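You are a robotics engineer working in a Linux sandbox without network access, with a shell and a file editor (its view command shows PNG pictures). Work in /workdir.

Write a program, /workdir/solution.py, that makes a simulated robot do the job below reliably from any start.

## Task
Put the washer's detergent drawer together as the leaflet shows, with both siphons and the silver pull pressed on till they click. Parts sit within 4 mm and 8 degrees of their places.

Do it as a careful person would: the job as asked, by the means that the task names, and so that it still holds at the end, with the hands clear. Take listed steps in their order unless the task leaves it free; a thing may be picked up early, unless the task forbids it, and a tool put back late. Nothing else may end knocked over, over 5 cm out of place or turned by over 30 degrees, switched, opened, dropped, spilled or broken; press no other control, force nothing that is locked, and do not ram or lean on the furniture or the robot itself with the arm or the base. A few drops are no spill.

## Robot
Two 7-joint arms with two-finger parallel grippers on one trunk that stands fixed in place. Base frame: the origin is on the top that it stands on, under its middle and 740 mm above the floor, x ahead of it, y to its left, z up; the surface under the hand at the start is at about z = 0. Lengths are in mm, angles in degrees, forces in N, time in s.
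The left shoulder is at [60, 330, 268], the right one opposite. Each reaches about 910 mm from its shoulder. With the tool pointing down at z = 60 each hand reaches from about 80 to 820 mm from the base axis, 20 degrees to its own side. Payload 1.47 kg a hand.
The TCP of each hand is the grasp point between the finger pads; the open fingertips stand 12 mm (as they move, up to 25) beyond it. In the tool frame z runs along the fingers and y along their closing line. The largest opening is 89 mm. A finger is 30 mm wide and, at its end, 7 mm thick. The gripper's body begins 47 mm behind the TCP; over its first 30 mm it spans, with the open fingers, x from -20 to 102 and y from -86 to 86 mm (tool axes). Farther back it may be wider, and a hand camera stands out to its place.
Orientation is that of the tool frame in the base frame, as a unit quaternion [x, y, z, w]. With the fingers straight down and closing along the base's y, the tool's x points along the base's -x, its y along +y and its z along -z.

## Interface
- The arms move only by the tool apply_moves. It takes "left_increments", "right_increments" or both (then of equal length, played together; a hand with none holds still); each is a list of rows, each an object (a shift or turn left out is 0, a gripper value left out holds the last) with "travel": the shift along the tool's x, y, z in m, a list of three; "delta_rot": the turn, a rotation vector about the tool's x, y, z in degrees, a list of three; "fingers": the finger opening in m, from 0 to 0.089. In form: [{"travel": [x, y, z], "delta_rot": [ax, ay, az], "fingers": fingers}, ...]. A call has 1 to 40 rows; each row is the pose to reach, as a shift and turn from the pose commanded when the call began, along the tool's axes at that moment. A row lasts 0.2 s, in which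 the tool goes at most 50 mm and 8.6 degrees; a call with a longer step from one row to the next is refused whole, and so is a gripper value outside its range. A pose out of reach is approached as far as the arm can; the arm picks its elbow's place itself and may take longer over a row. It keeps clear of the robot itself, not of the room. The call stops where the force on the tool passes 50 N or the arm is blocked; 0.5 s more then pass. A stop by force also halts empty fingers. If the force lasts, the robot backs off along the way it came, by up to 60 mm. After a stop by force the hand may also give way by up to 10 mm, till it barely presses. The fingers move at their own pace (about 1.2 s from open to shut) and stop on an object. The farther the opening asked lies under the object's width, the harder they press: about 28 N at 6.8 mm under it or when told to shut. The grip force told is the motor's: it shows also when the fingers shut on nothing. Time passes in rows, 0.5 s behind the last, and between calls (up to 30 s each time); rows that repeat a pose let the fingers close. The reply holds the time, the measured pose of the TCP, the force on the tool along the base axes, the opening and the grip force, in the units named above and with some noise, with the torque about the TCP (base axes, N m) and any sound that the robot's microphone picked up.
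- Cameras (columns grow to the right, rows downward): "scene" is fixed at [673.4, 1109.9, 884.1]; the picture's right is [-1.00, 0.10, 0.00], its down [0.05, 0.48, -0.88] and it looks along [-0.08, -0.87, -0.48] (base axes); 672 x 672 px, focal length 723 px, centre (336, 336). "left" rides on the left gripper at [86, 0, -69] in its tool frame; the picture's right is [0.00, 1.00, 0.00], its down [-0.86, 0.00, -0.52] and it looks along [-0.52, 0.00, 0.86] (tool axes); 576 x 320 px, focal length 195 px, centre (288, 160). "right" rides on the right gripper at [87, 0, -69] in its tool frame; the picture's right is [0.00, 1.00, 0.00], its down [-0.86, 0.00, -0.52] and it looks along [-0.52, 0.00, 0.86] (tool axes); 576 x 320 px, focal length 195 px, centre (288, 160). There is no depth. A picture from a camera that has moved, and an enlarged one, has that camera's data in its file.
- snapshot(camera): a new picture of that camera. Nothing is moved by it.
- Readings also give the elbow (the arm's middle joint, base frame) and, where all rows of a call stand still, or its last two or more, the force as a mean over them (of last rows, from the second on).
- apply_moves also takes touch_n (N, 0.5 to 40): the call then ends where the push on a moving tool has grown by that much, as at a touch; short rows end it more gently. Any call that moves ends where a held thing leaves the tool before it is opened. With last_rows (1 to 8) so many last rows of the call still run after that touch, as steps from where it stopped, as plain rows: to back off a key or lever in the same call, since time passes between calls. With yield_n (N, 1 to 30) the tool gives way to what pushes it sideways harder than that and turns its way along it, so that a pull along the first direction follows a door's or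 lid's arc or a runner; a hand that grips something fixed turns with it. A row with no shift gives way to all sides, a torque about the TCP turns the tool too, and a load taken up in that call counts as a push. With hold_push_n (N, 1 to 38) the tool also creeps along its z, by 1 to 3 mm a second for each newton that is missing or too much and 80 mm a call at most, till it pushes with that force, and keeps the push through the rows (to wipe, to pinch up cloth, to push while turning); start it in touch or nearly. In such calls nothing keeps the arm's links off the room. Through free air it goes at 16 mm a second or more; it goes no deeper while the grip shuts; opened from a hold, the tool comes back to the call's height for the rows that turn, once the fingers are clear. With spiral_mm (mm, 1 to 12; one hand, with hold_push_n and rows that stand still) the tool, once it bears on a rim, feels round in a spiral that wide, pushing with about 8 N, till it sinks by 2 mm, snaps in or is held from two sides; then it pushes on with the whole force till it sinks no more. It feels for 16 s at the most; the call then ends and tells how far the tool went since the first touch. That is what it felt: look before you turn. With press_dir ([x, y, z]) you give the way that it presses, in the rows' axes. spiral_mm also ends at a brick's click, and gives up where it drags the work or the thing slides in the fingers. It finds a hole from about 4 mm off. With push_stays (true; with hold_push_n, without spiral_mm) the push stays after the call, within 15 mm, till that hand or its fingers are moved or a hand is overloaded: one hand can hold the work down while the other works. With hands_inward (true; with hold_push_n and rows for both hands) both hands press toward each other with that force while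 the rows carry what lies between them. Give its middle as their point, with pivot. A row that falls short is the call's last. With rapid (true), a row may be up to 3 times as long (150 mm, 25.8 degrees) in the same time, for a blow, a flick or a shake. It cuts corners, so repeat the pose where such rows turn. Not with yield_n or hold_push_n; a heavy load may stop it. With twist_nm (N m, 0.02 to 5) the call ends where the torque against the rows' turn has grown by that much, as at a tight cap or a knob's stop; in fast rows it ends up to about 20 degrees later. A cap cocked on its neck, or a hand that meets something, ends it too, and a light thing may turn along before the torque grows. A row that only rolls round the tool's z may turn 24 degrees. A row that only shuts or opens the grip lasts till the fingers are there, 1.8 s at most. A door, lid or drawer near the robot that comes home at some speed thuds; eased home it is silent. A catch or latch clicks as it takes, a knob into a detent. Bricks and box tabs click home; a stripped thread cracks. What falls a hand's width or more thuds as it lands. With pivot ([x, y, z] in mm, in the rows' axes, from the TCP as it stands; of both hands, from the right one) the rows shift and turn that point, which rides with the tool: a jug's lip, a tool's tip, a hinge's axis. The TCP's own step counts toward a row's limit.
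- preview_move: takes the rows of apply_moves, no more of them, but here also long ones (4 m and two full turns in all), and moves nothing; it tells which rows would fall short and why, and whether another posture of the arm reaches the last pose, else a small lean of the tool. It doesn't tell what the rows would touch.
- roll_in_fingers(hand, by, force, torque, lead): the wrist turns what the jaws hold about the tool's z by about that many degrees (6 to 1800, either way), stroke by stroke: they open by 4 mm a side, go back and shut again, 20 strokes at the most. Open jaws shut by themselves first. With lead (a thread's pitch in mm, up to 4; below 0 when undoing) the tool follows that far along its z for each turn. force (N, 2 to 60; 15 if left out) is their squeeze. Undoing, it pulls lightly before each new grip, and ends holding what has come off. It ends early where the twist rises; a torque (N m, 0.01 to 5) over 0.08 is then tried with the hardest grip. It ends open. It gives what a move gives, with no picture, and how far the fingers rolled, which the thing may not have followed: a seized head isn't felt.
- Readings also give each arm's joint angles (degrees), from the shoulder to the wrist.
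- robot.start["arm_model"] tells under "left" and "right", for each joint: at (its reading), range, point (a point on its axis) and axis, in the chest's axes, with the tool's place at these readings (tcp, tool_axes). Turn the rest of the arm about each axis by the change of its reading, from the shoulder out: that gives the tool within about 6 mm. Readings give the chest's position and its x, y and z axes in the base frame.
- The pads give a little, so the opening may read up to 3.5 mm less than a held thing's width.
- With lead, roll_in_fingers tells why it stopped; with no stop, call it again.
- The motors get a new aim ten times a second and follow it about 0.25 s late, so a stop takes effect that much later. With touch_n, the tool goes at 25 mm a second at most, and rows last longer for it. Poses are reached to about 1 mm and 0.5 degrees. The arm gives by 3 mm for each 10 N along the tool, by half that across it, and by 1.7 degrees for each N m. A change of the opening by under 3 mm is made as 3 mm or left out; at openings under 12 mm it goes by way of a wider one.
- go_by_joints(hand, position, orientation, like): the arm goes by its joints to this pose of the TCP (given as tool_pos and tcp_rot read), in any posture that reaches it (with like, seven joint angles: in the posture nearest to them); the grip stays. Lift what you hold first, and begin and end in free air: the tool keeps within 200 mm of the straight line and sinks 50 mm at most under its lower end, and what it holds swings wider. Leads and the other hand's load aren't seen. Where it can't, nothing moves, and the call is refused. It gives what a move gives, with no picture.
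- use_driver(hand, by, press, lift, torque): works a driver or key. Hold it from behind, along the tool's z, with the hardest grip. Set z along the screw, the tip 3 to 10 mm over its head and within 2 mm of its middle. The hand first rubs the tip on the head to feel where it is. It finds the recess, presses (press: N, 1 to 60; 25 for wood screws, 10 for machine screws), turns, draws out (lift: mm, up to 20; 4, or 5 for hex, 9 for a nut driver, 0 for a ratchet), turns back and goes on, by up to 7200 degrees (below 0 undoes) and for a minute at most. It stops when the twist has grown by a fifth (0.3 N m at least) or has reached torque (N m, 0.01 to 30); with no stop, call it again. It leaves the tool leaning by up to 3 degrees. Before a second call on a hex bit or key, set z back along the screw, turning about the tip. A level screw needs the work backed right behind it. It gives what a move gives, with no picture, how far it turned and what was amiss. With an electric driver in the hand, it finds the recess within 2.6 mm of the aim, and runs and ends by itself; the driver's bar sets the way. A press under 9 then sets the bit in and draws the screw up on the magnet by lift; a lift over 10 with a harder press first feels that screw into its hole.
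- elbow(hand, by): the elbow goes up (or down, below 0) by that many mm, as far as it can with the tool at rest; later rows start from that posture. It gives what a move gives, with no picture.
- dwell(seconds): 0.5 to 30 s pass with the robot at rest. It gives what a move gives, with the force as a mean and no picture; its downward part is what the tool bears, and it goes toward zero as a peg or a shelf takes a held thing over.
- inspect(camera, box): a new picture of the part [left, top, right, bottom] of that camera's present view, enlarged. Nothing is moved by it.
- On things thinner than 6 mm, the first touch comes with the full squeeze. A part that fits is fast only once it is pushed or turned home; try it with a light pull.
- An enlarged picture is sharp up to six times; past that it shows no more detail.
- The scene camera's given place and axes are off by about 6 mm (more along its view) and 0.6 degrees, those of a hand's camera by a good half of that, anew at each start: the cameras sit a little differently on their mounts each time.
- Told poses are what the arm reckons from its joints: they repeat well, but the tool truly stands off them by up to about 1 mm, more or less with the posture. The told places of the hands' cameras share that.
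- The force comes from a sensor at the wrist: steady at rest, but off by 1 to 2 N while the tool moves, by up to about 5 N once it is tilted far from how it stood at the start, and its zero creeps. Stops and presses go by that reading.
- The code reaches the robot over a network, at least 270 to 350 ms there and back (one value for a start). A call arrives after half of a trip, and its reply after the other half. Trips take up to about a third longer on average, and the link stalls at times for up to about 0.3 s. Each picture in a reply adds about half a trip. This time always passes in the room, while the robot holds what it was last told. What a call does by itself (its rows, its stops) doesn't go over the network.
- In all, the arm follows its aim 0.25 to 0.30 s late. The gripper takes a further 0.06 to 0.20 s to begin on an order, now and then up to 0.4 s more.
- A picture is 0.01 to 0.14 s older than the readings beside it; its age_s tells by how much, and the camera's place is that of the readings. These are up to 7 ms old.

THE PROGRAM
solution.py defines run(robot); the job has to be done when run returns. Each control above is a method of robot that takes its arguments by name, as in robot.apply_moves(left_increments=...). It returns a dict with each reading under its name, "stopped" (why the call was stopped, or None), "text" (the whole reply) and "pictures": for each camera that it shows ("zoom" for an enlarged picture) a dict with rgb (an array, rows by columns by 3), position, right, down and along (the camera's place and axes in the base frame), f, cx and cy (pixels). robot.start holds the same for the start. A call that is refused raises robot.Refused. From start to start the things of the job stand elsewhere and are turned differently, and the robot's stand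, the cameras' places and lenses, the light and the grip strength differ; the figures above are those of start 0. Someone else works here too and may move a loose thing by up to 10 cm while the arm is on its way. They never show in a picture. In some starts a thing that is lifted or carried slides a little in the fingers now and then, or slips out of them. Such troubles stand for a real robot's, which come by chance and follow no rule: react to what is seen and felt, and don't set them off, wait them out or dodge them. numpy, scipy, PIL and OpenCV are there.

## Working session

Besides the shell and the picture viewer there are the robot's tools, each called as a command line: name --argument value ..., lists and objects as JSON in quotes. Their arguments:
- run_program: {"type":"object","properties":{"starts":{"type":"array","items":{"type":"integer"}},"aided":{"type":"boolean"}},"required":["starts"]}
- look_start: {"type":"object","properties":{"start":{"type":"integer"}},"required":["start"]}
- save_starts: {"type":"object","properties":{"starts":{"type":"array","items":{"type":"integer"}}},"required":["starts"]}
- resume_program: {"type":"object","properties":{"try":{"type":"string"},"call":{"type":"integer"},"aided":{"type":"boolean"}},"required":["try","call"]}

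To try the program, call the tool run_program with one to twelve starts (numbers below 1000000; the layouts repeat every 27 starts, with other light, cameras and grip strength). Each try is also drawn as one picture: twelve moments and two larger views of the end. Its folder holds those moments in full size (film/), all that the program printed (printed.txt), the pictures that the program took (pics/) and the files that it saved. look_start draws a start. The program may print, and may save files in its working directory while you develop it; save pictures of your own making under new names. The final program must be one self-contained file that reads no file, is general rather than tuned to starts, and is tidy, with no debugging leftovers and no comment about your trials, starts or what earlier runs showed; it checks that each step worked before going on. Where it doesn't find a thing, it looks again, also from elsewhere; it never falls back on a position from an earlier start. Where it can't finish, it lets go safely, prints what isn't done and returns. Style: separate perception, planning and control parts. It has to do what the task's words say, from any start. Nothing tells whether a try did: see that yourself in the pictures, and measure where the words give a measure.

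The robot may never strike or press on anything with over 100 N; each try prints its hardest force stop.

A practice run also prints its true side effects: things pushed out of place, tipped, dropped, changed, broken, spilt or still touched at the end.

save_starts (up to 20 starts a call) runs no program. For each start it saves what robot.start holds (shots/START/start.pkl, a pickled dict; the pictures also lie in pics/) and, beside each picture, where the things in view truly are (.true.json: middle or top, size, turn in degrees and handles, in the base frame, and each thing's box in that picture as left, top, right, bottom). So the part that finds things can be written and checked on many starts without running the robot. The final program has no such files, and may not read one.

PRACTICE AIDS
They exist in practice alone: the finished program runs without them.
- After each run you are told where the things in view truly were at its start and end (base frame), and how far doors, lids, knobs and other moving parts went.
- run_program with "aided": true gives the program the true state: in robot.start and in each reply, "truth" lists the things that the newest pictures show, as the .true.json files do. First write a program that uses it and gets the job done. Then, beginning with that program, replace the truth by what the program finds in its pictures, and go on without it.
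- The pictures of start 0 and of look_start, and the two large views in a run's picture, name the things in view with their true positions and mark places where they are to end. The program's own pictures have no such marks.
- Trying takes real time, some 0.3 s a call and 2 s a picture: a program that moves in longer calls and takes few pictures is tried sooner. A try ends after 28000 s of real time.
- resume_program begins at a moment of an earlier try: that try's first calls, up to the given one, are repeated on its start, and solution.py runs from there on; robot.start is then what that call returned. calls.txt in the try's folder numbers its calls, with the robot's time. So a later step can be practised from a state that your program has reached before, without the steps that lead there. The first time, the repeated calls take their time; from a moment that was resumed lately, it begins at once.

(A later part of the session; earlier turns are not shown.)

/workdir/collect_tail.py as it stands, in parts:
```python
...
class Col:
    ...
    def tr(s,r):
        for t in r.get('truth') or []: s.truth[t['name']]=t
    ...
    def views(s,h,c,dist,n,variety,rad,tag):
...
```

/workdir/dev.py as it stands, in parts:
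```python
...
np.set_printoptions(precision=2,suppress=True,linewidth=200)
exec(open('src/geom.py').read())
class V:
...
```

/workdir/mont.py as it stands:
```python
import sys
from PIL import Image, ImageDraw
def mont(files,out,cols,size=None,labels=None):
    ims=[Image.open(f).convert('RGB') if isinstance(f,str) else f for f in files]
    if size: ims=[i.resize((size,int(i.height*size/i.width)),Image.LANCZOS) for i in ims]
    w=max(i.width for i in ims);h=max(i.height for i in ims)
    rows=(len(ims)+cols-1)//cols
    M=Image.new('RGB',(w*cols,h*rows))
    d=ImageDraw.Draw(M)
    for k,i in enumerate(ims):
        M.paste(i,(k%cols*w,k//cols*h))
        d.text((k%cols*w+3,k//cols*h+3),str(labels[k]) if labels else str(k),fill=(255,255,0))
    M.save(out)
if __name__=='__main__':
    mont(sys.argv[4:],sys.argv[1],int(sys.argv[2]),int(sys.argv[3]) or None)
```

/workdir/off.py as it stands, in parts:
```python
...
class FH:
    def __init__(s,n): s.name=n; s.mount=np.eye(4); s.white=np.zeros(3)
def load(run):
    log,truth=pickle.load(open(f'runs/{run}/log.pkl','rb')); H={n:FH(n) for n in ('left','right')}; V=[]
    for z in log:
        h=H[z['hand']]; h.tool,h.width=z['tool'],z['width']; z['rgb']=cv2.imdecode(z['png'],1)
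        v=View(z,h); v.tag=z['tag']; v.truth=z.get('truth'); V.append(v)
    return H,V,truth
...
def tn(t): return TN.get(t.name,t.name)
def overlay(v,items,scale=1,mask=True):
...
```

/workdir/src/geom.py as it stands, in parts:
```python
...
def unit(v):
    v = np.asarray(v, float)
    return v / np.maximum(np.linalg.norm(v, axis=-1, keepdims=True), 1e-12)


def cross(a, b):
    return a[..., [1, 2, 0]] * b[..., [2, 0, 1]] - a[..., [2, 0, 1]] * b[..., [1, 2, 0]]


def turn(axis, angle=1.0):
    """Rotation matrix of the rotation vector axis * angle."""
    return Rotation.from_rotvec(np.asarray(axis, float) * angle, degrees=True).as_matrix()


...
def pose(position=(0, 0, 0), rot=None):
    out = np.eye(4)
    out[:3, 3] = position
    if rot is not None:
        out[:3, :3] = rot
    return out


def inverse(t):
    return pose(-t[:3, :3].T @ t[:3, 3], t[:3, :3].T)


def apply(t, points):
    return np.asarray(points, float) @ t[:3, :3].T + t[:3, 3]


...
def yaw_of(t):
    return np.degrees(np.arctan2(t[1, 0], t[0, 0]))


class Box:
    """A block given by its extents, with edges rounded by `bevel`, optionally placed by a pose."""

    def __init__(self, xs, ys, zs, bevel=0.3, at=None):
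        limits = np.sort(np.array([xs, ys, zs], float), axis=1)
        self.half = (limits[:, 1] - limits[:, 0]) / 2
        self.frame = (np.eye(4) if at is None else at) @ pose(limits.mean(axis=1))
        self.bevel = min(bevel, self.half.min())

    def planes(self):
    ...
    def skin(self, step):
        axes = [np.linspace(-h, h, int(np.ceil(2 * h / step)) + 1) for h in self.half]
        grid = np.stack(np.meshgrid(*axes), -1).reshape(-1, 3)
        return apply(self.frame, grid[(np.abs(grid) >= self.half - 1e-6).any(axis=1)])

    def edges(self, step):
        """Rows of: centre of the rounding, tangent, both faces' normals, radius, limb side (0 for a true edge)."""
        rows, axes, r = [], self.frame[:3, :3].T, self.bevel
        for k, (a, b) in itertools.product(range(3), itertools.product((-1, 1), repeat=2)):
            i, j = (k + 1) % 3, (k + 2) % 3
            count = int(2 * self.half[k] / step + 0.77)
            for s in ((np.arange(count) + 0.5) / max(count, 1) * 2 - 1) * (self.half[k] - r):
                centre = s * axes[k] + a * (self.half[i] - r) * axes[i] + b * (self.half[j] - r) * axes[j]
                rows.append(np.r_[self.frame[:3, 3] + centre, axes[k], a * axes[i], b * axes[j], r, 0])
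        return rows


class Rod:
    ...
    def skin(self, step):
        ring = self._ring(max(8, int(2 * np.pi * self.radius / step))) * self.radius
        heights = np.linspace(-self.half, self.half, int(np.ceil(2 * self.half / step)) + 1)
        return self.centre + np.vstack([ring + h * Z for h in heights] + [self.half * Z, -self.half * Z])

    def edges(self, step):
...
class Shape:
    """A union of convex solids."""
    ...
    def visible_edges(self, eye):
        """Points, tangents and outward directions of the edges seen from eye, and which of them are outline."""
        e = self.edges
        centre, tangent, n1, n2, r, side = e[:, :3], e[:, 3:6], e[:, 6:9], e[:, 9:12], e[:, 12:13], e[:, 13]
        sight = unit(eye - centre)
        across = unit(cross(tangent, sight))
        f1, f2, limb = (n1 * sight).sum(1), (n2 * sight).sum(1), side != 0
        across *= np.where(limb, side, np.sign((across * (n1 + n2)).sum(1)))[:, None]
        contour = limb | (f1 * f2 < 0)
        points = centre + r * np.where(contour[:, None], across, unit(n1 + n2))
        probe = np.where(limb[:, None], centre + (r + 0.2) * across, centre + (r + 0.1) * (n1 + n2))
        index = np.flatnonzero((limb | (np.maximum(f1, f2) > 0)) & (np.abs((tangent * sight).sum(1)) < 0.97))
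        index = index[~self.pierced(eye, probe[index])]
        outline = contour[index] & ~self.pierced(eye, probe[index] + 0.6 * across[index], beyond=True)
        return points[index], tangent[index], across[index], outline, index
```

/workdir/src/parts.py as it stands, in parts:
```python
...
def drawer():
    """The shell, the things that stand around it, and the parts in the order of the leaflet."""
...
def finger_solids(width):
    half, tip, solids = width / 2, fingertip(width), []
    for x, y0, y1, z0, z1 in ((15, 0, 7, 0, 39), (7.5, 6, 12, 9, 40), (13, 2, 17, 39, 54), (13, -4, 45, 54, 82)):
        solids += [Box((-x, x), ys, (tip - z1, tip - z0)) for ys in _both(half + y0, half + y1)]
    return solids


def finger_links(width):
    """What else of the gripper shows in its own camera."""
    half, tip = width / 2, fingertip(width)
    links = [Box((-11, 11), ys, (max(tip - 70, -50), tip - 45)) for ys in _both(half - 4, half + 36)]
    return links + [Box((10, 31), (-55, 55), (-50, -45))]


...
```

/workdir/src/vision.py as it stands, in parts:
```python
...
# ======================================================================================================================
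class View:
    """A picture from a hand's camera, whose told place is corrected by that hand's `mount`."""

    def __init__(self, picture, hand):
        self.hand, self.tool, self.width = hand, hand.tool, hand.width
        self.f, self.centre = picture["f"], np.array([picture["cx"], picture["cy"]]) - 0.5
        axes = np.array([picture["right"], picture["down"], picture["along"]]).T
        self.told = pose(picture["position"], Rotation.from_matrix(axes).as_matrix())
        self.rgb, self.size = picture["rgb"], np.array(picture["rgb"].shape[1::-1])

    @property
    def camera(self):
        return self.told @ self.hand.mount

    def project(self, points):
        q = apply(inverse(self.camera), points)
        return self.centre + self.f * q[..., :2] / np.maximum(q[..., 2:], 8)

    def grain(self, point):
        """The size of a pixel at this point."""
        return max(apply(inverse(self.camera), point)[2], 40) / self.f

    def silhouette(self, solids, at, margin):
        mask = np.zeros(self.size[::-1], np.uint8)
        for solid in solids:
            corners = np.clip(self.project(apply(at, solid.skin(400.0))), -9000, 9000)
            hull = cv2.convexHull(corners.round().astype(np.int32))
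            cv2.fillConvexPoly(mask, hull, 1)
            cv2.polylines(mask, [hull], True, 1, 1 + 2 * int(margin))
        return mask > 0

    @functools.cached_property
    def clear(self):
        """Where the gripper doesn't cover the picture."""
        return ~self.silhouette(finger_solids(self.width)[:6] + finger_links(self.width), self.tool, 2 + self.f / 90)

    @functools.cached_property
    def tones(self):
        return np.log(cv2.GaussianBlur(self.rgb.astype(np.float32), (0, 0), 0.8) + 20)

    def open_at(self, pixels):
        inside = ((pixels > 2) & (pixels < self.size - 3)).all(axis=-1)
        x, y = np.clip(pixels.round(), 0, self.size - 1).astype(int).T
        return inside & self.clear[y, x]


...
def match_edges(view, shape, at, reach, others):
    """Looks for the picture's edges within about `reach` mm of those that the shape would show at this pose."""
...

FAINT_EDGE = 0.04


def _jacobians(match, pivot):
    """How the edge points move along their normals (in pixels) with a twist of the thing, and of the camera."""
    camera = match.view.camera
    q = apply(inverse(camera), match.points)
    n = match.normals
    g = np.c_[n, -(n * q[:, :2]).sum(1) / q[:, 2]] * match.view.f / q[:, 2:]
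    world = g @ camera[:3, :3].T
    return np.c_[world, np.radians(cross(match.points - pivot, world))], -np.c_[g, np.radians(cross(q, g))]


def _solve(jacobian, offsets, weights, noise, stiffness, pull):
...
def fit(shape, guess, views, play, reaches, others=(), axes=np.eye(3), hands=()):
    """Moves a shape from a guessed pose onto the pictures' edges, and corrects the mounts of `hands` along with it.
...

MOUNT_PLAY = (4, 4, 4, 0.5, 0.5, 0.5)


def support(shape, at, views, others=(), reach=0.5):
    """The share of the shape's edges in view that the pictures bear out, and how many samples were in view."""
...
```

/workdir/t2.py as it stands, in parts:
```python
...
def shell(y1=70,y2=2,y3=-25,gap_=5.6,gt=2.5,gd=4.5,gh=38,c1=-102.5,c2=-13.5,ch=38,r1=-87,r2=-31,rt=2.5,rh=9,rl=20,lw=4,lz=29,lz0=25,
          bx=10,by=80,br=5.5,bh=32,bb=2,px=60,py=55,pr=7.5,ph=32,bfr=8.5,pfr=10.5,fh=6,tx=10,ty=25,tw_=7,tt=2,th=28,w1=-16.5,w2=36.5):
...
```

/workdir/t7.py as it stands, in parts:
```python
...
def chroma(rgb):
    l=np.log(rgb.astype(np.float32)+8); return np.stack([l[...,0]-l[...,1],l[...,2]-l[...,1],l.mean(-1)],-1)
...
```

View /workdir/pics/m.png

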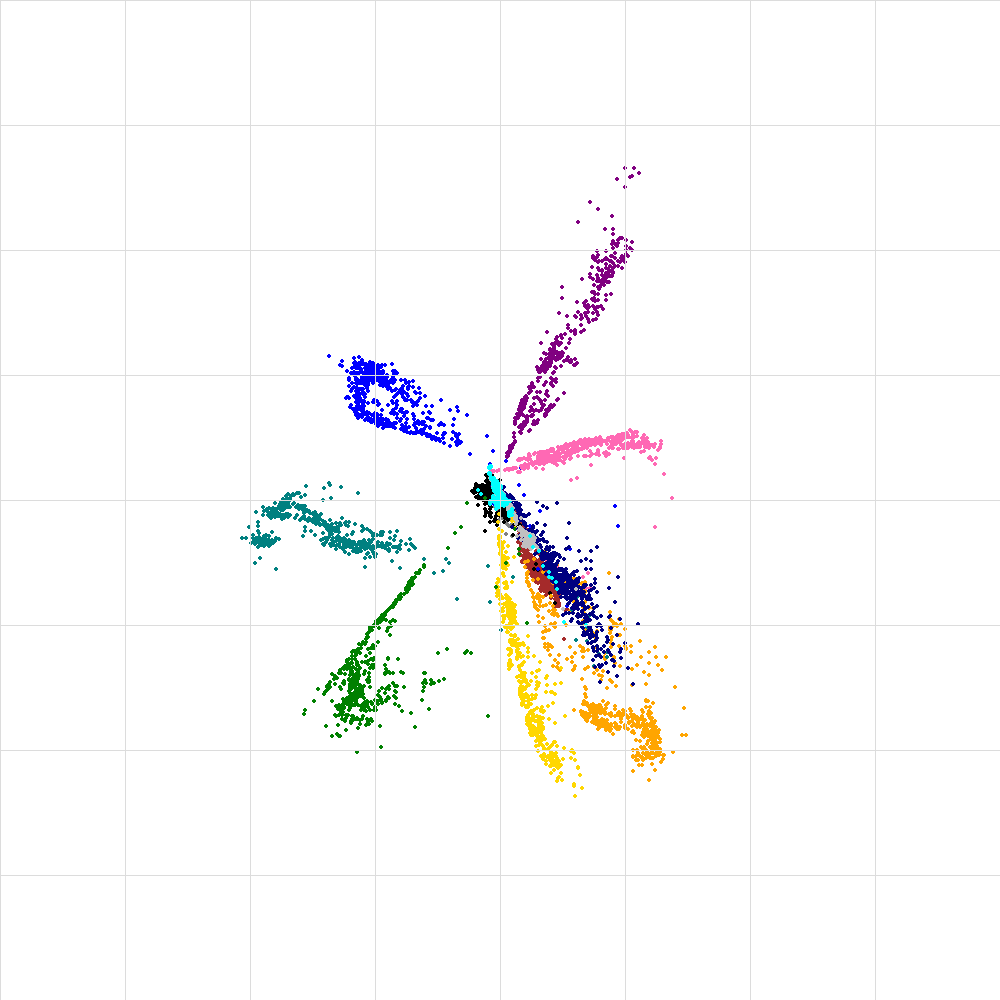

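```bash
cd /workdir && python3 - <<'E'
s=open('src/vision.py').read()
s=s.replace('''        self.rgb, self.size = picture["rgb"], np.array(picture["rgb"].shape[1::-1])
''','''        self.rgb, self.size = picture["rgb"], np.array(picture["rgb"].shape[1::-1])
        self._masked_with = self._clear = None
''')
s=s.replace('''    @functools.cached_property
    def clear(self):
        """Where the gripper doesn't cover the picture."""
        return ~self.silhouette(finger_solids(self.width)[:6] + finger_links(self.width), self.tool, 2 + self.f / 90)
''','''    @property
    def clear(self):
        """Where the gripper doesn't cover the picture."""
        if self._masked_with is not self.hand.mount:
            solids = finger_solids(self.width)[:6] + finger_links(self.width)
            self._masked_with, self._clear = self.hand.mount, ~self.silhouette(solids, self.tool, 2 + self.f / 100)
        return self._clear
''')
s=s.replace('''    def open_at(self, pixels):''','''    def chroma(self):
        """Red and blue against green."""
        return self.tones[..., ::2] - self.tones[..., 1:2]

    def likeness(self, colour):
        """How well each pixel has a colour, from 0 to 1."""
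        red, blue = cv2.split(self.chroma() - self.hand.white)
        saturation, hue = cv2.cartToPolar(red, blue, angleInDegrees=True)
        if colour in HUES:
            middle, spread, faint, full = HUES[colour]
            return _ramp(np.abs((hue - middle + 180) % 360 - 180), 1.5 * spread, spread) * _ramp(saturation, faint, full)
        light = self.tones[..., 1] - np.percentile(self.tones[::4, ::4, 1], 60)
        if colour == "dark":
            return _ramp(light, -0.3, -0.9) * _ramp(saturation, 0.6, 0.3)
        return _ramp(saturation, 0.28, 0.14) * _ramp(light, -0.6, 0.3)

    def grain_lines(self):
        """Each pixel's edge as a vector of twice its angle, so that clutter cancels out in a blur."""
        gx, gy = (cv2.Sobel(self.tones, cv2.CV_32F, *order, scale=1 / 8) for order in ((1, 0), (0, 1)))
        xx, yy, xy = (cv2.transform(a * b, np.ones((1, 3))) for a, b in ((gx, gx), (gy, gy), (gx, gy)))
        return np.dstack([xx - yy, 2 * xy]) / (xx + yy + (2 * FAINT_EDGE) ** 2)[..., None]

    def open_at(self, pixels):''')
s=s.replace('''FAINT_EDGE = 0.04


''','').replace('''MOUNT_PLAY = (4, 4, 4, 0.5, 0.5, 0.5)


''','')
s=s.replace('''class View:''','''FAINT_EDGE = 0.04
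MOUNT_PLAY = (5, 5, 5, 0.5, 0.5, 0.5)
# Hue, its spread, and the saturations at which a colour begins and is full.
HUES = {"pink": (20, 20, 0.08, 0.2), "purple": (68, 18, 0.1, 0.25), "blue": (138, 22, 0.15, 0.3),
        "teal": (190, 16, 0.15, 0.3), "green": (232, 16, 0.15, 0.35), "yellow": (277, 9, 0.25, 0.5),
        "orange": (298, 12, 0.45, 0.75), "wood": (300, 20, 0.08, 0.18)}


def _ramp(value, zero, one):
    return np.clip((value - zero) / (one - zero), 0, 1)


class View:''',1)
s+='''

class Probe:
    """Scores many poses of a thing at once, by blurred maps of the pictures' edges and of the thing's colour."""

    def __init__(self, thing, views, others):
        self.thing, self.views, self.maps = thing, views, {}
        shape = thing.shape
        seen = np.zeros(len(shape.edges))
        for rest, (a, b) in itertools.product(thing.rests, ((0, 0.1), (1, 0.3), (-1, -0.3), (0.3, -1), (-0.3, 1))):
            seen[shape.visible_edges(shape.middle + 900 * rest.T @ (0.7 * a, 0.7 * b, 1))[4]] += 1
        rng = np.random.default_rng(0)
        e = shape.edges[np.argsort(rng.random(len(seen)) ** (1 / (seen + 1e-6)))[-int(70 + shape.radius):]]
        tangents, n1, n2, self.sides = e[:, 3:6], e[:, 6:9], e[:, 9:12], e[:, 13].astype(np.float32)
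        points = e[:, :3] + 0.7 * e[:, 12:13] * (n1 + n2) * (self.sides == 0)[:, None]
        bulge = ((shape.skin @ unit(n1 + n2).T).max(axis=0) - (points * unit(n1 + n2)).sum(1))
        self.on_hull = ((bulge < 4) | (self.sides != 0)).astype(np.float32)
        self.limbs = (e[:, 12] * self.sides).astype(np.float32)
        self.points = np.c_[points, np.ones(len(e))].T.astype(np.float32)
        self.lines = np.c_[cross(points, tangents), tangents].T.astype(np.float32)
        self.faces = [np.c_[n, -(n * points).sum(1)].T.astype(np.float32) for n in (n1, n2, cross(n1 + n2, tangents))]
        body = shape.skin[rng.choice(len(shape.skin), 24)]
        self.body = np.c_[shape.middle + 0.9 * (body - shape.middle), np.ones(24)].T.astype(np.float32)
        self.layers = []
        for view in views:
            free = view.clear.copy()
            for other in others:
                free &= ~view.silhouette(other.shape.solids, other.pose, 1)
            layers = np.dstack([view.grain_lines(), view.likeness(thing.colour), np.ones(free.shape, np.float32)])
            self.layers.append(layers * free[..., None])

    def _blurred(self, k, sigma):
        """Edge vectors with the colour's gradient; colour with openness; and the maps' shrinkage."""
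        sigma = 1.3 ** round(np.log(max(sigma, 1.0)) / np.log(1.3))
        if (k, sigma) not in self.maps:
            shrink = 2 ** int(np.clip(np.log2(sigma / 1.5), 0, 4))
            small = cv2.resize(self.layers[k], None, fx=1 / shrink, fy=1 / shrink, interpolation=cv2.INTER_AREA)
            small = cv2.GaussianBlur(small, (0, 0), sigma / shrink)
            lines = small[..., :2] * max(1.0, 0.7 * sigma)
            lines /= np.maximum(np.linalg.norm(lines, axis=2, keepdims=True), 1)
            colour = small[..., 2] / np.maximum(small[..., 3], 0.05)
            slope = [-2.5 * sigma / shrink * g * small[..., 3] for g in np.gradient(colour)[::-1]]
            self.maps[k, sigma] = np.dstack([lines] + slope).astype(np.float32), small[..., 2:].copy(), shrink
        return self.maps[k, sigma]

    def _pixels(self, view, q, shrink):
        scale = view.f / shrink / np.maximum(q[:, 2], 30)
        cx, cy = ((view.centre + 0.5) / shrink - 0.5).tolist()
        return q[:, 0] * scale + cx, q[:, 1] * scale + cy, scale

    def _view_sums(self, k, poses, blur):
        view = self.views[k]
        local = (inverse(view.camera) @ poses)[:, :3].astype(np.float32)
        rot, shift = local[..., :3], local[..., 3]
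        lines, colours, shrink = self._blurred(k, blur * view.f / max(np.median(shift[:, 2]), 60))
        x, y, scale = self._pixels(view, (local.reshape(-1, 4) @ self.points).reshape(len(poses), 3, -1), shrink)
        skew = cross(shift[:, None], rot.transpose(0, 2, 1)).transpose(0, 2, 1)
        nx, ny = (np.c_[rot[:, i], skew[:, i]] @ self.lines for i in (0, 1))
        norm = 1 / (np.hypot(nx, ny) + 1e-3)
        nx, ny = nx * norm, ny * norm
        eye = np.c_[-np.einsum("nij,ni->nj", rot, shift), np.ones(len(poses), np.float32)]
        f1, f2, outward = (eye @ face for face in self.faces)
        limb = self.sides != 0
        x, y = x + nx * self.limbs * scale, y + ny * self.limbs * scale
        found = cv2.remap(lines, x, y, cv2.INTER_LINEAR)
        free = cv2.remap(colours, x, y, cv2.INTER_LINEAR)[..., 1]
        shown, rim = limb | (f1 > 0) | (f2 > 0), (limb | (f1 * f2 < 0)) * self.on_hull
        agree = (found[..., 0] * (nx * nx - ny * ny) + found[..., 1] * 2 * nx * ny) * shown
        contrast = (found[..., 2] * nx + found[..., 3] * ny) * np.where(limb, self.sides, np.sign(outward)) * rim
        x, y, _ = self._pixels(view, (local.reshape(-1, 4) @ self.body).reshape(len(poses), 3, -1), shrink)
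        fill = cv2.remap(colours, x, y, cv2.INTER_LINEAR)
        return np.array([[a.mean(axis=1) for a in sums] for sums in (
            (agree, contrast, fill[..., 0]), (free * shown + 0.07, free * rim + 0.03, fill[..., 1] + 0.1))])

    def scores(self, poses, blur):
        sums = np.zeros((2, 3, len(poses)))
        middles = poses[:, :3, :3] @ self.thing.shape.middle + poses[:, :3, 3]
        for k, view in enumerate(self.views):
            beyond = (np.abs(view.project(middles) - view.size / 2) - view.size / 2).max(axis=1)
            shown = np.flatnonzero(beyond < 0.5 * self.thing.shape.radius * view.f / 300)
            for rows in np.array_split(shown, len(shown) // 1500 + 1) if len(shown) else ():
                sums[..., rows] += self._view_sums(k, poses[rows], blur)
        heed = (0.8, 0.1, 0.1) if self.thing.colour == "silver" else (0.45, 0.3, 0.25)
        return heed @ (sums[0] / (sums[1] + np.array([0.3, 0.12, 0.5])[:, None]))

    def interest(self, points):
        """How much of the thing's colour, with edges to it, shows around each point."""
        total, seen = np.zeros(len(points)), np.full(len(points), 0.5)
        for view, layers in zip(self.views, self.layers):
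            near = cv2.dilate(layers[..., 2].copy(), np.ones((3, 3), np.uint8))
            marks = np.dstack([np.hypot(layers[..., 0], layers[..., 1]) * near, layers[..., 3]])
            pixels = view.project(points)
            inside = view.open_at(pixels)
            if inside.any():
                size = 3 + int(1.6 * self.thing.shape.radius / view.grain(points[inside].mean(axis=0)))
                x, y = pixels[inside].astype(int).T
                marks = cv2.blur(marks, (size, size))[y, x]
                total[inside] += marks[:, 0]
                seen[inside] += marks[:, 1]
        return total / seen

    def climb(self, poses, blur, freedoms):
        """One step uphill for each pose, in those of its shifts and turns that are free."""
        middle, rows = self.thing.shape.middle, np.arange(len(poses))
        stride = 0.6 * blur * np.repeat([1, np.degrees(1.4 / self.thing.shape.radius)], 3)

        def moved(steps):
            twists = steps * stride
            out = np.repeat(poses[:, None], steps.shape[1], axis=1)
            spins = Rotation.from_rotvec(twists[..., 3:].reshape(-1, 3), degrees=True).as_matrix()
            out[..., :3, :3] = spins.reshape(len(poses), -1, 3, 3) @ out[..., :3, :3]
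            out[..., :3, 3] += twists[..., :3] + (poses[:, None, :3, :3] - out[..., :3, :3]) @ middle
            return out, self.scores(out.reshape(-1, 4, 4), blur).reshape(len(poses), -1)

        axes = np.eye(6)[list(freedoms)]
        near, near_scores = moved(np.tile(np.vstack([axes, -axes]), (len(poses), 1, 1)))
        uphill = unit((near_scores[:, :len(axes)] - near_scores[:, len(axes):]) @ axes)
        far, far_scores = moved(uphill[:, None] * np.array([0, 0.5, 1.2, 2.2])[:, None])
        scores = np.c_[near_scores, far_scores]
        best = scores.argmax(axis=1)
        return np.concatenate([near, far], axis=1)[rows, best], scores[rows, best]


def _distinct(thing, poses, scores, apart, count):
    """The best poses that differ from each other in place or turn."""
    order = np.argsort(-scores)[:4000]
    poses, kept = poses[order], []
    middles = poses[:, :3, :3] @ thing.shape.middle + poses[:, :3, 3]
    while len(poses) and len(kept) < count:
        kept.append(poses[0])
        axis, roll = poses[:, :3, 2] @ poses[0, :3, 2], poses[:, :3, 0] @ poses[0, :3, 0]
        roll = roll if thing.twins == 1 else np.abs(roll) if thing.twins == 2 else axis
        other = (np.linalg.norm(middles - middles[0], axis=1) > apart) | (np.minimum(axis, roll) < 0.92)
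        poses, middles = poses[other], middles[other]
    return np.array(kept)


def search(thing, views, centre, radius, known, floors=(5,)):
    """The pose of a thing within `radius` of `centre` that the pictures bear out best, and its support."""
    shape, loose = thing.shape, isinstance(thing, Part)
    lookalikes = [t for t in known if t.name == "leaflet" or {t.colour, thing.colour} <= {"white", "silver"}]
    probe = Probe(thing, views, lookalikes)
    blur = float(np.clip(shape.radius / 7, 4, 14))
    span = np.arange(-radius, radius + 1, 1.4 * blur)
    cells = np.array([(x, y, z) for x in span for y in span for z in floors if np.hypot(x, y) <= radius])
    cells[:, :2] += centre[:2]
    interest = probe.interest(cells + shape.middle[2] * Z)
    cells = cells[np.argsort(-interest)[:min(2500, max(1, (interest >= 0.4 * interest.max()).sum()))]]
    starts, scores = [], []
    for rest in thing.rests:
        sweep = 360 / thing.twins if abs(rest[2, 2]) > 0.99 else 360
        lift = ((shape.middle - shape.skin) @ rest[2]).max()
        for yaw in np.arange(0, sweep, np.degrees(1.4 * blur / shape.radius)):
            poses = np.tile(pose(rot=turn(Z, yaw) @ rest), (len(cells), 1, 1))
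            poses[:, :3, 3] = cells + lift * Z - poses[0, :3, :3] @ shape.middle
            starts.append(poses)
    starts = np.concatenate(starts)
    poses = _distinct(thing, starts, probe.scores(starts, blur), 2.2 * blur, 48)
    for shrink, count in ((1, 48), (0.7, 32), (0.5, 20), (0.35, 12), (0.22, 6)):
        for _ in range(3):
            poses, scores = probe.climb(poses, shrink * blur, range(6) if loose else (0, 1, 5))
        poses = _distinct(thing, poses, scores, blur, count)
    play = (8, 8, 8, 12, 12, 12) if loose else (8, 8, 0.3, 0.1, 0.1, 5)
    results = []
    for guess in poses:
        at = fit(shape, guess, views, play, (2, 1.4, 1, 0.7, 0.5), known)
        results.append((at, support(shape, at, views, known)[0], probe.scores(at[None], 1.5)[0]))
    DEBUG[:] = results
    return max(results, key=lambda r: r[1] + r[2])[:2]
DEBUG = []
'''
open('src/vision.py','w').write(s)
s=open('off.py').read().replace("s.white=np.zeros(3)","s.white=np.float32([0.02,-0.07])")
s+='''
def err(t,at,T):
    c=apply(at,t.shape.middle); tr=T[tn(t)]
    tilt=np.degrees(np.arccos(np.clip(at[2,2],-1,1)))
    dy=(yaw_of(at)-tr['yaw']+180/t.twins)%(360/t.twins)-180/t.twins
    return f"d={np.linalg.norm(c-tr['centre']):5.1f} dz={c[2]-tr['centre'][2]:4.1f} tilt {tilt:4.0f}/{tr['tilt']:3.0f} dyaw {dy:5.1f}"
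def whiten(H,V,shell):
    for h in H.values():
        h.white=np.median(np.vstack([v.chroma()[v.silhouette(shell.shape.solids,shell.pose,0)&v.clear] for v in V if v.hand is h and v.tag.startswith('shell')]),axis=0)
'''
open('off.py','w').write(s)
E
cat > t8.py <<'E'
exec(open('off.py').read())
cal=pickle.load(open('cal13.pkl','rb'))
for s in map(int,sys.argv[1:]):
    H,V,T=load(f'013_start{s}'); shell,around,parts=drawer(); known=[]
    sv=[v for v in V if v.tag.startswith('survey') and v.tag.endswith('w')]
    for t in [around[0],shell]+around[1:]:
        t0=time.time(); t.pose,sup=search(t,sv,np.array([450,0]),550,known,(0,))
        print(s,f'{t.name:14s}',err(t,t.pose,T),f'sup {sup:.2f}',[(round(float(r[1]),2),round(float(r[2]),2)) for r in DEBUG[:4]],f'{time.time()-t0:.1f}s'); known.append(t)
        if t is shell:
            for h in H.values(): h.mount=cal[s,h.name]
            shell.pose=cal[s,'left','shell']; whiten(H,V,shell)
    for t in parts:
        vs=[v for v in V if v.tag.startswith(tn(t)) and v.tag.endswith('z')]
        t0=time.time(); t.pose,sup=search(t,vs,np.array(T[tn(t)]['centre'])+[6,-9,0],25,known)
        print(s,f'{t.name:14s}',err(t,t.pose,T),f'sup {sup:.2f}',[(round(float(r[1]),2),round(float(r[2]),2)) for r in DEBUG[:4]],f'{time.time()-t0:.1f}s'); known.append(t)
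    pickle.dump({t.name:t.pose for t in known},open(f'poses13_{s}.pkl','wb'))
E
export OMP_NUM_THREADS=1 OPENBLAS_NUM_THREADS=1; (python3 t8.py 0 2 > o1.txt 2>&1 &  python3 t8.py 17 20 > o2.txt 2>&1; wait); cat o1.txt o2.txt
```

```text
0 leaflet        d=  3.4 dz=-0.8 tilt    0/  0 dyaw  -0.9 sup 0.43 [(0.43, 0.2), (0.2, 0.2), (0.25, 0.2), (0.26, 0.19)] 5.0s
0 shell          d=  1.5 dz=-0.9 tilt    0/  0 dyaw  -0.2 sup 0.40 [(0.4, 0.34), (0.3, 0.3), (0.23, 0.23), (0.27, 0.22)] 1.7s
0 insert board   d=  1.2 dz= 0.1 tilt    0/  0 dyaw  -0.1 sup 0.72 [(0.72, 0.5), (0.67, 0.46), (0.53, 0.43), (0.51, 0.42)] 1.8s
0 panel board    d=  1.3 dz=-0.1 tilt    0/  0 dyaw   0.1 sup 0.63 [(0.63, 0.52), (0.56, 0.45), (0.39, 0.34), (0.39, 0.34)] 1.9s
0 pink siphon    d=  1.3 dz= 0.3 tilt   86/ 87 dyaw  -2.2 sup 0.81 [(0.81, 0.59), (0.58, 0.53), (0.36, 0.39), (0.37, 0.3)] 0.3s
0 blue siphon    d=  0.4 dz=-0.2 tilt   87/ 87 dyaw   0.3 sup 0.81 [(0.81, 0.56), (0.59, 0.48), (0.48, 0.44), (0.46, 0.4)] 0.3s
0 release catch  d=  0.3 dz=-0.2 tilt    0/  0 dyaw  -0.1 sup 0.77 [(0.77, 0.63), (0.45, 0.47), (0.27, 0.31), (0.32, 0.32)] 0.4s
0 orange flap    d=  0.4 dz=-0.0 tilt    1/  0 dyaw  -0.4 sup 0.79 [(0.79, 0.56), (0.51, 0.43), (0.37, 0.29), (0.35, 0.28)] 0.3s
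0 teal flap      d=  0.6 dz=-0.4 tilt    0/  0 dyaw   0.2 sup 0.87 [(0.87, 0.66), (0.4, 0.4), (0.34, 0.36), (0.37, 0.35)] 0.3s
0 dark sieve     d=  3.7 dz=-3.6 tilt    2/  0 dyaw  -0.0 sup 0.76 [(0.76, 0.52), (0.4, 0.28), (0.47, 0.31), (0.37, 0.27)] 0.3s
0 slotted cover  d=  0.4 dz= 0.3 tilt   14/ 14 dyaw  -0.1 sup 0.85 [(0.85, 0.58), (0.51, 0.45), (0.49, 0.37), (0.5, 0.36)] 0.3s
0 gel cup        d=  0.5 dz= 0.5 tilt  179/  0 dyaw  -0.3 sup 0.69 [(0.64, 0.69), (0.6, 0.66), (0.69, 0.65), (0.69, 0.65)] 0.3s
0 front panel    d=  2.4 dz= 0.2 tilt    5/  0 dyaw  -0.1 sup 0.56 [(0.38, 0.32), (0.56, 0.37), (0.32, 0.27), (0.24, 0.22)] 0.5s
0 silver pull    d=  1.2 dz=-0.3 tilt    7/  8 dyaw  -0.1 sup 0.70 [(0.7, 0.53), (0.51, 0.42), (0.5, 0.4), (0.58, 0.39)] 0.4s
2 leaflet        d=  4.1 dz=-0.9 tilt    0/  0 dyaw  -0.5 sup 0.67 [(0.67, 0.27), (0.41, 0.21), (0.2, 0.2), (0.44, 0.21)] 5.5s
2 shell          d=  1.4 dz=-0.4 tilt    0/  0 dyaw   0.4 sup 0.47 [(0.47, 0.34), (0.33, 0.3), (0.24, 0.21), (0.25, 0.21)] 2.5s
2 insert board   d=  0.9 dz=-0.0 tilt    0/  0 dyaw   0.1 sup 0.70 [(0.7, 0.46), (0.63, 0.45), (0.61, 0.42), (0.59, 0.41)] 1.7s
2 panel board    d=  0.4 dz=-0.1 tilt    0/  0 dyaw   0.1 sup 0.69 [(0.69, 0.51), (0.59, 0.44), (0.37, 0.33), (0.43, 0.33)] 1.8s
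2 pink siphon    d=  0.7 dz= 0.6 tilt   86/ 86 dyaw   2.4 sup 0.83 [(0.83, 0.58), (0.59, 0.53), (0.52, 0.51), (0.44, 0.42)] 0.3s
2 blue siphon    d=  0.3 dz=-0.2 tilt   86/ 87 dyaw  -4.4 sup 0.86 [(0.86, 0.64), (0.6, 0.51), (0.39, 0.39), (0.26, 0.33)] 0.3s
2 release catch  d=  0.9 dz= 0.6 tilt   87/ 87 dyaw   0.5 sup 0.84 [(0.84, 0.7), (0.57, 0.53), (0.51, 0.48), (0.55, 0.47)] 0.4s
2 orange flap    d=  0.6 dz=-0.5 tilt    0/  0 dyaw   0.4 sup 0.83 [(0.83, 0.55), (0.41, 0.36), (0.39, 0.34), (0.34, 0.23)] 0.3s
2 teal flap      d=  1.8 dz=-0.9 tilt    0/  0 dyaw   0.2 sup 0.88 [(0.88, 0.66), (0.45, 0.32), (0.28, 0.33), (0.31, 0.33)] 0.3s
2 dark sieve     d=  1.7 dz=-0.7 tilt    0/  0 dyaw   0.1 sup 0.87 [(0.87, 0.49), (0.41, 0.29), (0.36, 0.27), (0.35, 0.26)] 0.3s
2 slotted cover  d=  0.4 dz= 0.4 tilt   17/ 17 dyaw   0.4 sup 0.86 [(0.86, 0.57), (0.55, 0.44), (0.45, 0.36), (0.42, 0.37)] 0.4s
2 gel cup        d=  0.5 dz= 0.4 tilt    0/  0 dyaw   0.4 sup 0.70 [(0.64, 0.63), (0.7, 0.59), (0.63, 0.61), (0.68, 0.61)] 0.4s
2 front panel    d=  1.8 dz=-0.5 tilt    0/  0 dyaw   0.5 sup 0.70 [(0.7, 0.38), (0.64, 0.34), (0.27, 0.22), (0.29, 0.22)] 0.5s
2 silver pull    d=  1.1 dz= 0.6 tilt   90/ 90 dyaw   0.2 sup 0.75 [(0.75, 0.53), (0.5, 0.47), (0.59, 0.41), (0.41, 0.44)] 0.5s
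17 leaflet        d=792.3 dz=-0.9 tilt    0/  0 dyaw 171.0 sup 0.43 [(0.22, 0.21), (0.24, 0.21), (0.3, 0.21), (0.23, 0.21)] 5.7s
17 shell          d=  1.3 dz=-0.3 tilt    0/  0 dyaw   0.3 sup 0.44 [(0.44, 0.37), (0.32, 0.32), (0.29, 0.24), (0.3, 0.23)] 2.2s
17 insert board   d=  0.6 dz=-0.1 tilt    0/  0 dyaw   0.1 sup 0.70 [(0.7, 0.48), (0.66, 0.45), (0.56, 0.44), (0.54, 0.43)] 1.9s
17 panel board    d=  1.3 dz=-0.3 tilt    0/  0 dyaw   0.1 sup 0.65 [(0.65, 0.56), (0.59, 0.47), (0.37, 0.38), (0.35, 0.37)] 2.0s
17 pink siphon    d=  1.0 dz= 0.6 tilt   80/ 81 dyaw  -6.1 sup 0.79 [(0.79, 0.67), (0.48, 0.57), (0.38, 0.46), (0.28, 0.32)] 0.3s
17 blue siphon    d=  0.9 dz= 0.2 tilt   87/ 87 dyaw   0.1 sup 0.78 [(0.78, 0.58), (0.57, 0.5), (0.48, 0.37), (0.34, 0.36)] 0.3s
17 release catch  d=  1.1 dz=-0.7 tilt    0/  0 dyaw  -0.5 sup 0.71 [(0.71, 0.61), (0.42, 0.48), (0.31, 0.4), (0.31, 0.36)] 0.3s
17 orange flap    d=  1.0 dz=-0.2 tilt    1/  0 dyaw  -0.2 sup 0.77 [(0.77, 0.56), (0.35, 0.26), (0.33, 0.25), (0.36, 0.26)] 0.3s
17 teal flap      d=  0.9 dz=-0.3 tilt    0/  0 dyaw   0.4 sup 0.87 [(0.87, 0.65), (0.36, 0.38), (0.32, 0.35), (0.27, 0.36)] 0.3s
17 dark sieve     d=  3.6 dz=-3.5 tilt    2/  0 dyaw   0.2 sup 0.72 [(0.72, 0.5), (0.44, 0.32), (0.46, 0.3), (0.46, 0.28)] 0.3s
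17 slotted cover  d=  1.2 dz=-0.8 tilt    1/  0 dyaw   0.5 sup 0.77 [(0.77, 0.64), (0.79, 0.6), (0.72, 0.4), (0.45, 0.35)] 0.3s
17 gel cup        d=  0.6 dz= 0.6 tilt   91/  0 dyaw  -0.2 sup 0.63 [(0.6, 0.69), (0.57, 0.66), (0.63, 0.67), (0.59, 0.65)] 0.3s
17 front panel    d=  1.0 dz=-0.5 tilt    0/  0 dyaw   0.7 sup 0.77 [(0.77, 0.4), (0.58, 0.35), (0.26, 0.2), (0.26, 0.19)] 0.5s
17 silver pull    d=  1.2 dz= 0.7 tilt   56/ 55 dyaw   0.4 sup 0.78 [(0.78, 0.48), (0.39, 0.39), (0.35, 0.35), (0.45, 0.3)] 0.4s
20 leaflet        d= 59.4 dz=-1.0 tilt    0/  0 dyaw   0.4 sup 0.34 [(0.34, 0.24), (0.32, 0.24), (0.28, 0.23), (0.25, 0.23)] 4.4s
20 shell          d=  1.7 dz=-0.0 tilt    0/  0 dyaw  -0.3 sup 0.41 [(0.41, 0.29), (0.29, 0.24), (0.25, 0.21), (0.24, 0.18)] 1.8s
20 insert board   d=  2.0 dz=-0.3 tilt    0/  0 dyaw   0.1 sup 0.65 [(0.62, 0.39), (0.41, 0.39), (0.39, 0.37), (0.65, 0.37)] 1.5s
20 panel board    d=  0.9 dz=-0.0 tilt    0/  0 dyaw   0.5 sup 0.51 [(0.51, 0.43), (0.46, 0.38), (0.37, 0.33), (0.35, 0.32)] 1.6s
20 pink siphon    d=  1.8 dz=-0.4 tilt   87/ 87 dyaw   0.9 sup 0.84 [(0.84, 0.55), (0.59, 0.47), (0.48, 0.45), (0.48, 0.41)] 0.3s
20 blue siphon    d=  2.7 dz=-0.5 tilt   86/ 87 dyaw  -2.2 sup 0.78 [(0.78, 0.65), (0.51, 0.53), (0.43, 0.42), (0.32, 0.33)] 0.3s
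20 release catch  d=  1.4 dz=-0.6 tilt    1/  0 dyaw  -0.7 sup 0.75 [(0.75, 0.66), (0.37, 0.48), (0.39, 0.36), (0.41, 0.37)] 0.4s
20 orange flap    d=  1.5 dz=-0.4 tilt    0/  0 dyaw   0.1 sup 0.82 [(0.82, 0.51), (0.28, 0.31), (0.38, 0.3), (0.32, 0.26)] 0.3s
20 teal flap      d=  0.7 dz= 0.1 tilt    1/  0 dyaw   0.1 sup 0.74 [(0.74, 0.64), (0.39, 0.31), (0.35, 0.31), (0.66, 0.34)] 0.3s
20 dark sieve     d=  3.5 dz=-2.9 tilt    3/  0 dyaw   0.4 sup 0.63 [(0.63, 0.39), (0.42, 0.26), (0.4, 0.27), (0.4, 0.25)] 0.3s
20 slotted cover  d=  1.7 dz=-0.4 tilt   12/ 12 dyaw   0.1 sup 0.77 [(0.77, 0.54), (0.79, 0.49), (0.53, 0.32), (0.5, 0.36)] 0.3s
20 gel cup        d=  2.7 dz=-1.0 tilt   90/  0 dyaw   0.2 sup 0.67 [(0.67, 0.65), (0.65, 0.62), (0.58, 0.61), (0.59, 0.62)] 0.4s
20 front panel    d=  2.0 dz= 1.3 tilt    1/  0 dyaw   0.4 sup 0.69 [(0.69, 0.45), (0.65, 0.45), (0.34, 0.32), (0.18, 0.25)] 0.5s
20 silver pull    d=  1.6 dz= 0.2 tilt    8/  9 dyaw   0.1 sup 0.78 [(0.78, 0.46), (0.61, 0.43), (0.38, 0.35), (0.37, 0.32)] 0.4s
```

```bash
cd /workdir && cat > t7.py <<'E'
exec(open('off.py').read())
cal=pickle.load(open('cal13.pkl','rb')); ims=[]
for s,n in ((0,'dark sieve'),(0,'front panel'),(2,'gel cup')):
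    H,V,T=load(f'013_start{s}'); shell,around,parts=drawer(); P=pickle.load(open(f'poses13_{s}.pkl','rb'))
    for h in H.values(): h.mount=cal[s,h.name]
    t=[p for p in parts if p.name==n][0]
    ims+=[overlay(v,[(t.shape,P[n])],mask=False) for v in V if v.tag.startswith(tn(t)) and v.tag.endswith('z')]
ims+=[Image.open(f'runs/009_start{s}/{n}.png') for s,n in ((1,'darksieve_1'),(2,'drawerfrontpanel_2'),(1,'gelcup_2'))]
mont(ims,'pics/m.png',3)
E
python3 t7.py
```

```text
(no output)
```

View /workdir/pics/m.png

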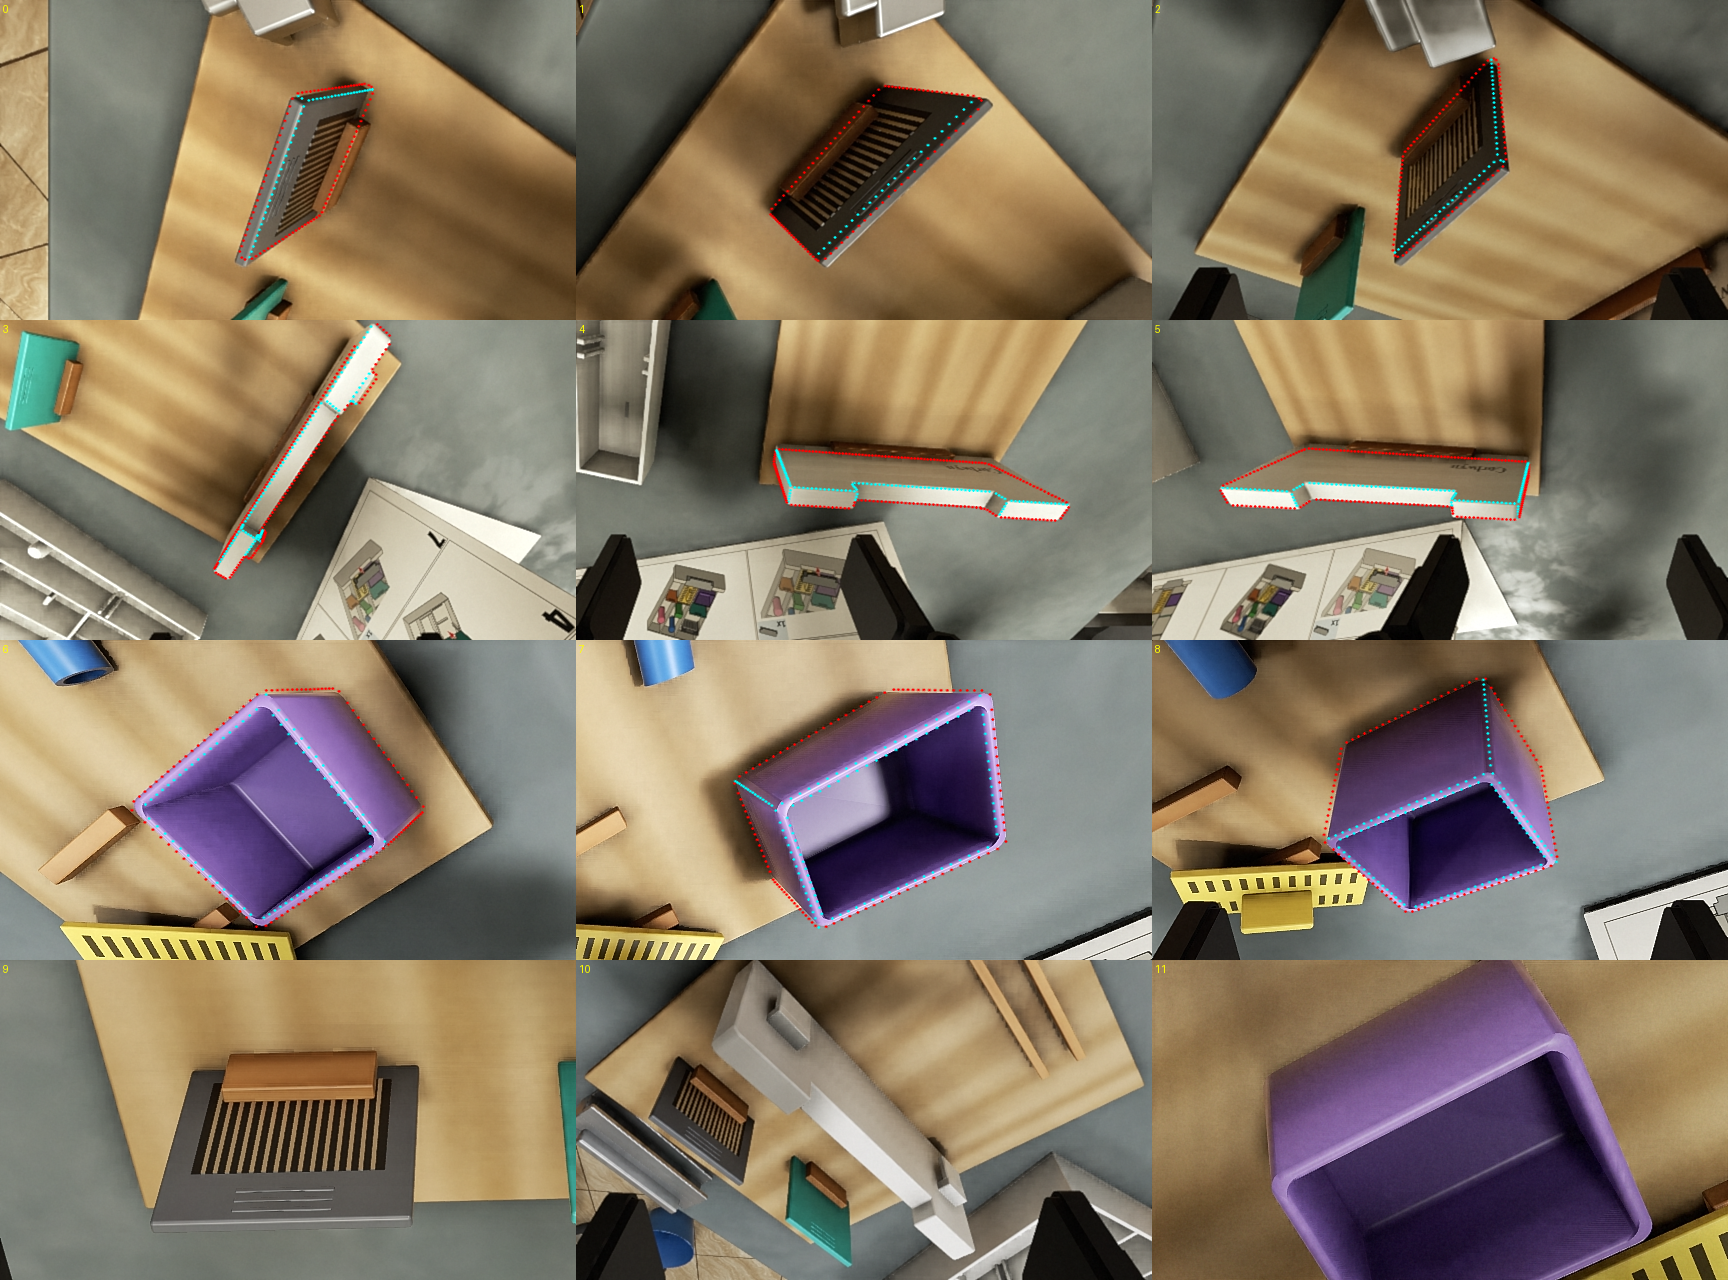

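```bash
cd /workdir && python3 - <<'E'
s=open('src/geom.py').read()
s=s.replace('''    """A block given by its extents, with edges rounded by `bevel`, optionally placed by a pose."""''','''    """A block given by its extents, optionally placed by a pose; `bevel` rounds its edges (along x, y and z)."""''')
s=s.replace("self.bevel = min(bevel, self.half.min())","self.bevel = np.broadcast_to(bevel, 3)")
s=s.replace('''        rows, axes, r = [], self.frame[:3, :3].T, self.bevel
''','''        rows, axes = [], self.frame[:3, :3].T
''').replace('''            i, j = (k + 1) % 3, (k + 2) % 3
            count = int(2 * self.half[k] / step + 0.77)
            for s in ((np.arange(count) + 0.5) / max(count, 1) * 2 - 1) * (self.half[k] - r):''','''            i, j, r = (k + 1) % 3, (k + 2) % 3, self.bevel[k]
            length = max(self.half[k] - max(self.bevel[i], self.bevel[j]), 0)
            count = int(2 * length / step + 0.6)
            for s in ((np.arange(count) + 0.5) / max(count, 1) * 2 - 1) * length:''')
s=s.replace('''        index = np.flatnonzero((limb | (np.maximum(f1, f2) > 0)) & (np.abs((tangent * sight).sum(1)) < 0.97))''','''        crease = (np.minimum(f1, f2) > 0) & (r[:, 0] < 2)
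        index = np.flatnonzero((contour | crease) & (np.abs((tangent * sight).sum(1)) < 0.97))''')
open('src/geom.py','w').write(s)
E
cat > cadfit.py <<'E'
exec(open('off.py').read())
import inspect
def cadfit(build,groups,free=None,reaches=(2,1.5,1,.7,.5,.4,.3),play=(9,9,9,9,9,9),prior=2.0):
    """groups: list of [pose, views, others]; fits shared params"""
    p={k:v.default for k,v in inspect.signature(build).parameters.items()}; p0=dict(p); free=free or list(p)
    for reach in reaches:
        sh=build(**p); A=np.eye(len(free))/prior**2; b=np.array([p0[n]-p[n] for n in free])/prior**2
        shs=[build(**{**p,n:p[n]+1e-3}) for n in free]
        for g in groups:
            g[0]=fit(sh,g[0],g[1],play,(reach,reach),g[2]); rows=[];off=[];w=[]
            for v in g[1]:
                m=match_edges(v,sh,g[0],reach,g[2])
                if not m: continue
                eye=apply(inverse(g[0]),v.camera[:3,3]); P=apply(g[0],sh.visible_edges(eye)[0])
                idx=np.linalg.norm(m.points[:,None]-P[None],axis=2).argmin(1); u=v.project(m.points); J=[]
                for s2 in shs:
                    P2=apply(g[0],s2.visible_edges(eye)[0])
                    if len(P2)!=len(P): idx2=np.linalg.norm(m.points[:,None]-P2[None],axis=2).argmin(1)
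                    else: idx2=idx
                    d=((v.project(P2[idx2])-u)*m.normals).sum(1)/1e-3; J.append(np.where(abs(d)<60,d,0))
                noise=np.hypot(0.8*reach/v.grain(m.points.mean(0)),.7)
                rows.append(np.c_[np.array(J).T,_jacobians(m,apply(g[0],sh.middle))[0]]); off.append(m.offsets); w.append(.3*m.strengths/(1+(m.offsets/noise)**2)**2/noise**2)
            J=np.vstack(rows);o=np.concatenate(off);w=np.concatenate(w); Hh=J.T@(J*w[:,None]); gg=J.T@(w*o); n=len(free)
            Hh[n:,n:]+=np.diag(1/np.array(play,float)**2); K=Hh[:n,n:]@np.linalg.inv(Hh[n:,n:])
            A+=Hh[:n,:n]-K@Hh[n:,:n]; b+=gg[:n]-K@gg[n:]
        x=np.linalg.solve(A,b)
        for n,d in zip(free,x): p[n]+=d
    sd=np.sqrt(np.diag(np.linalg.inv(A)))
    print(' '.join(f'{n}={p[n]:.2f}({s:.2f})' for n,s in zip(free,sd)),'sup',np.round([support(build(**p),g[0],g[1],g[2])[0] for g in groups],2))
    return build(**p)
E
cat > t9.py <<'E'
exec(open('cadfit.py').read())
cal=pickle.load(open('cal13.pkl','rb')); G=[]
def leaf(w=210,L=300,a=28,y0=-96,z0=2,t=3,bw=210,by0=-96,by1=96,bt=3):
    return Shape([Box((-w,w),(0,t),(0,L),at=pose((0,y0,z0),turn(X,-a))),Box((-bw,bw),(by0,by1),(0,bt))],8.0)
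for s in (0,2,17,20):
    H,V,T=load(f'013_start{s}'); t=T['detergent drawer leaflet']
    for h in H.values(): h.mount=cal[s,h.name]
    at=pose((*t['centre'][:2],0),turn(Z,t['yaw']))
    vs=[v for v in V if v.tag.endswith('w') and (m:=match_edges(v,leaf(),at,2,[])) and len(m.points)>70][:14]
    G.append([at,vs,[]])
sh=cadfit(leaf,G,reaches=(5,4,3,2,1.5,1,1),play=(.5,.5,.1,.05,.05,.4),prior=8)
mont([overlay(v,[(sh,g[0])],mask=False) for g in (G[0],G[3]) for v in g[1][:6]],'pics/m.png',3)
E
python3 t9.py
```

```text
w=210.40(0.12) L=295.40(0.24) a=28.96(0.08) y0=-98.67(0.28) z0=4.47(0.17) t=2.41(0.28) bw=209.51(0.16) by0=-92.53(0.42) by1=96.59(0.40) bt=1.79(0.25) sup [0.66 0.83 0.65 0.67]
```

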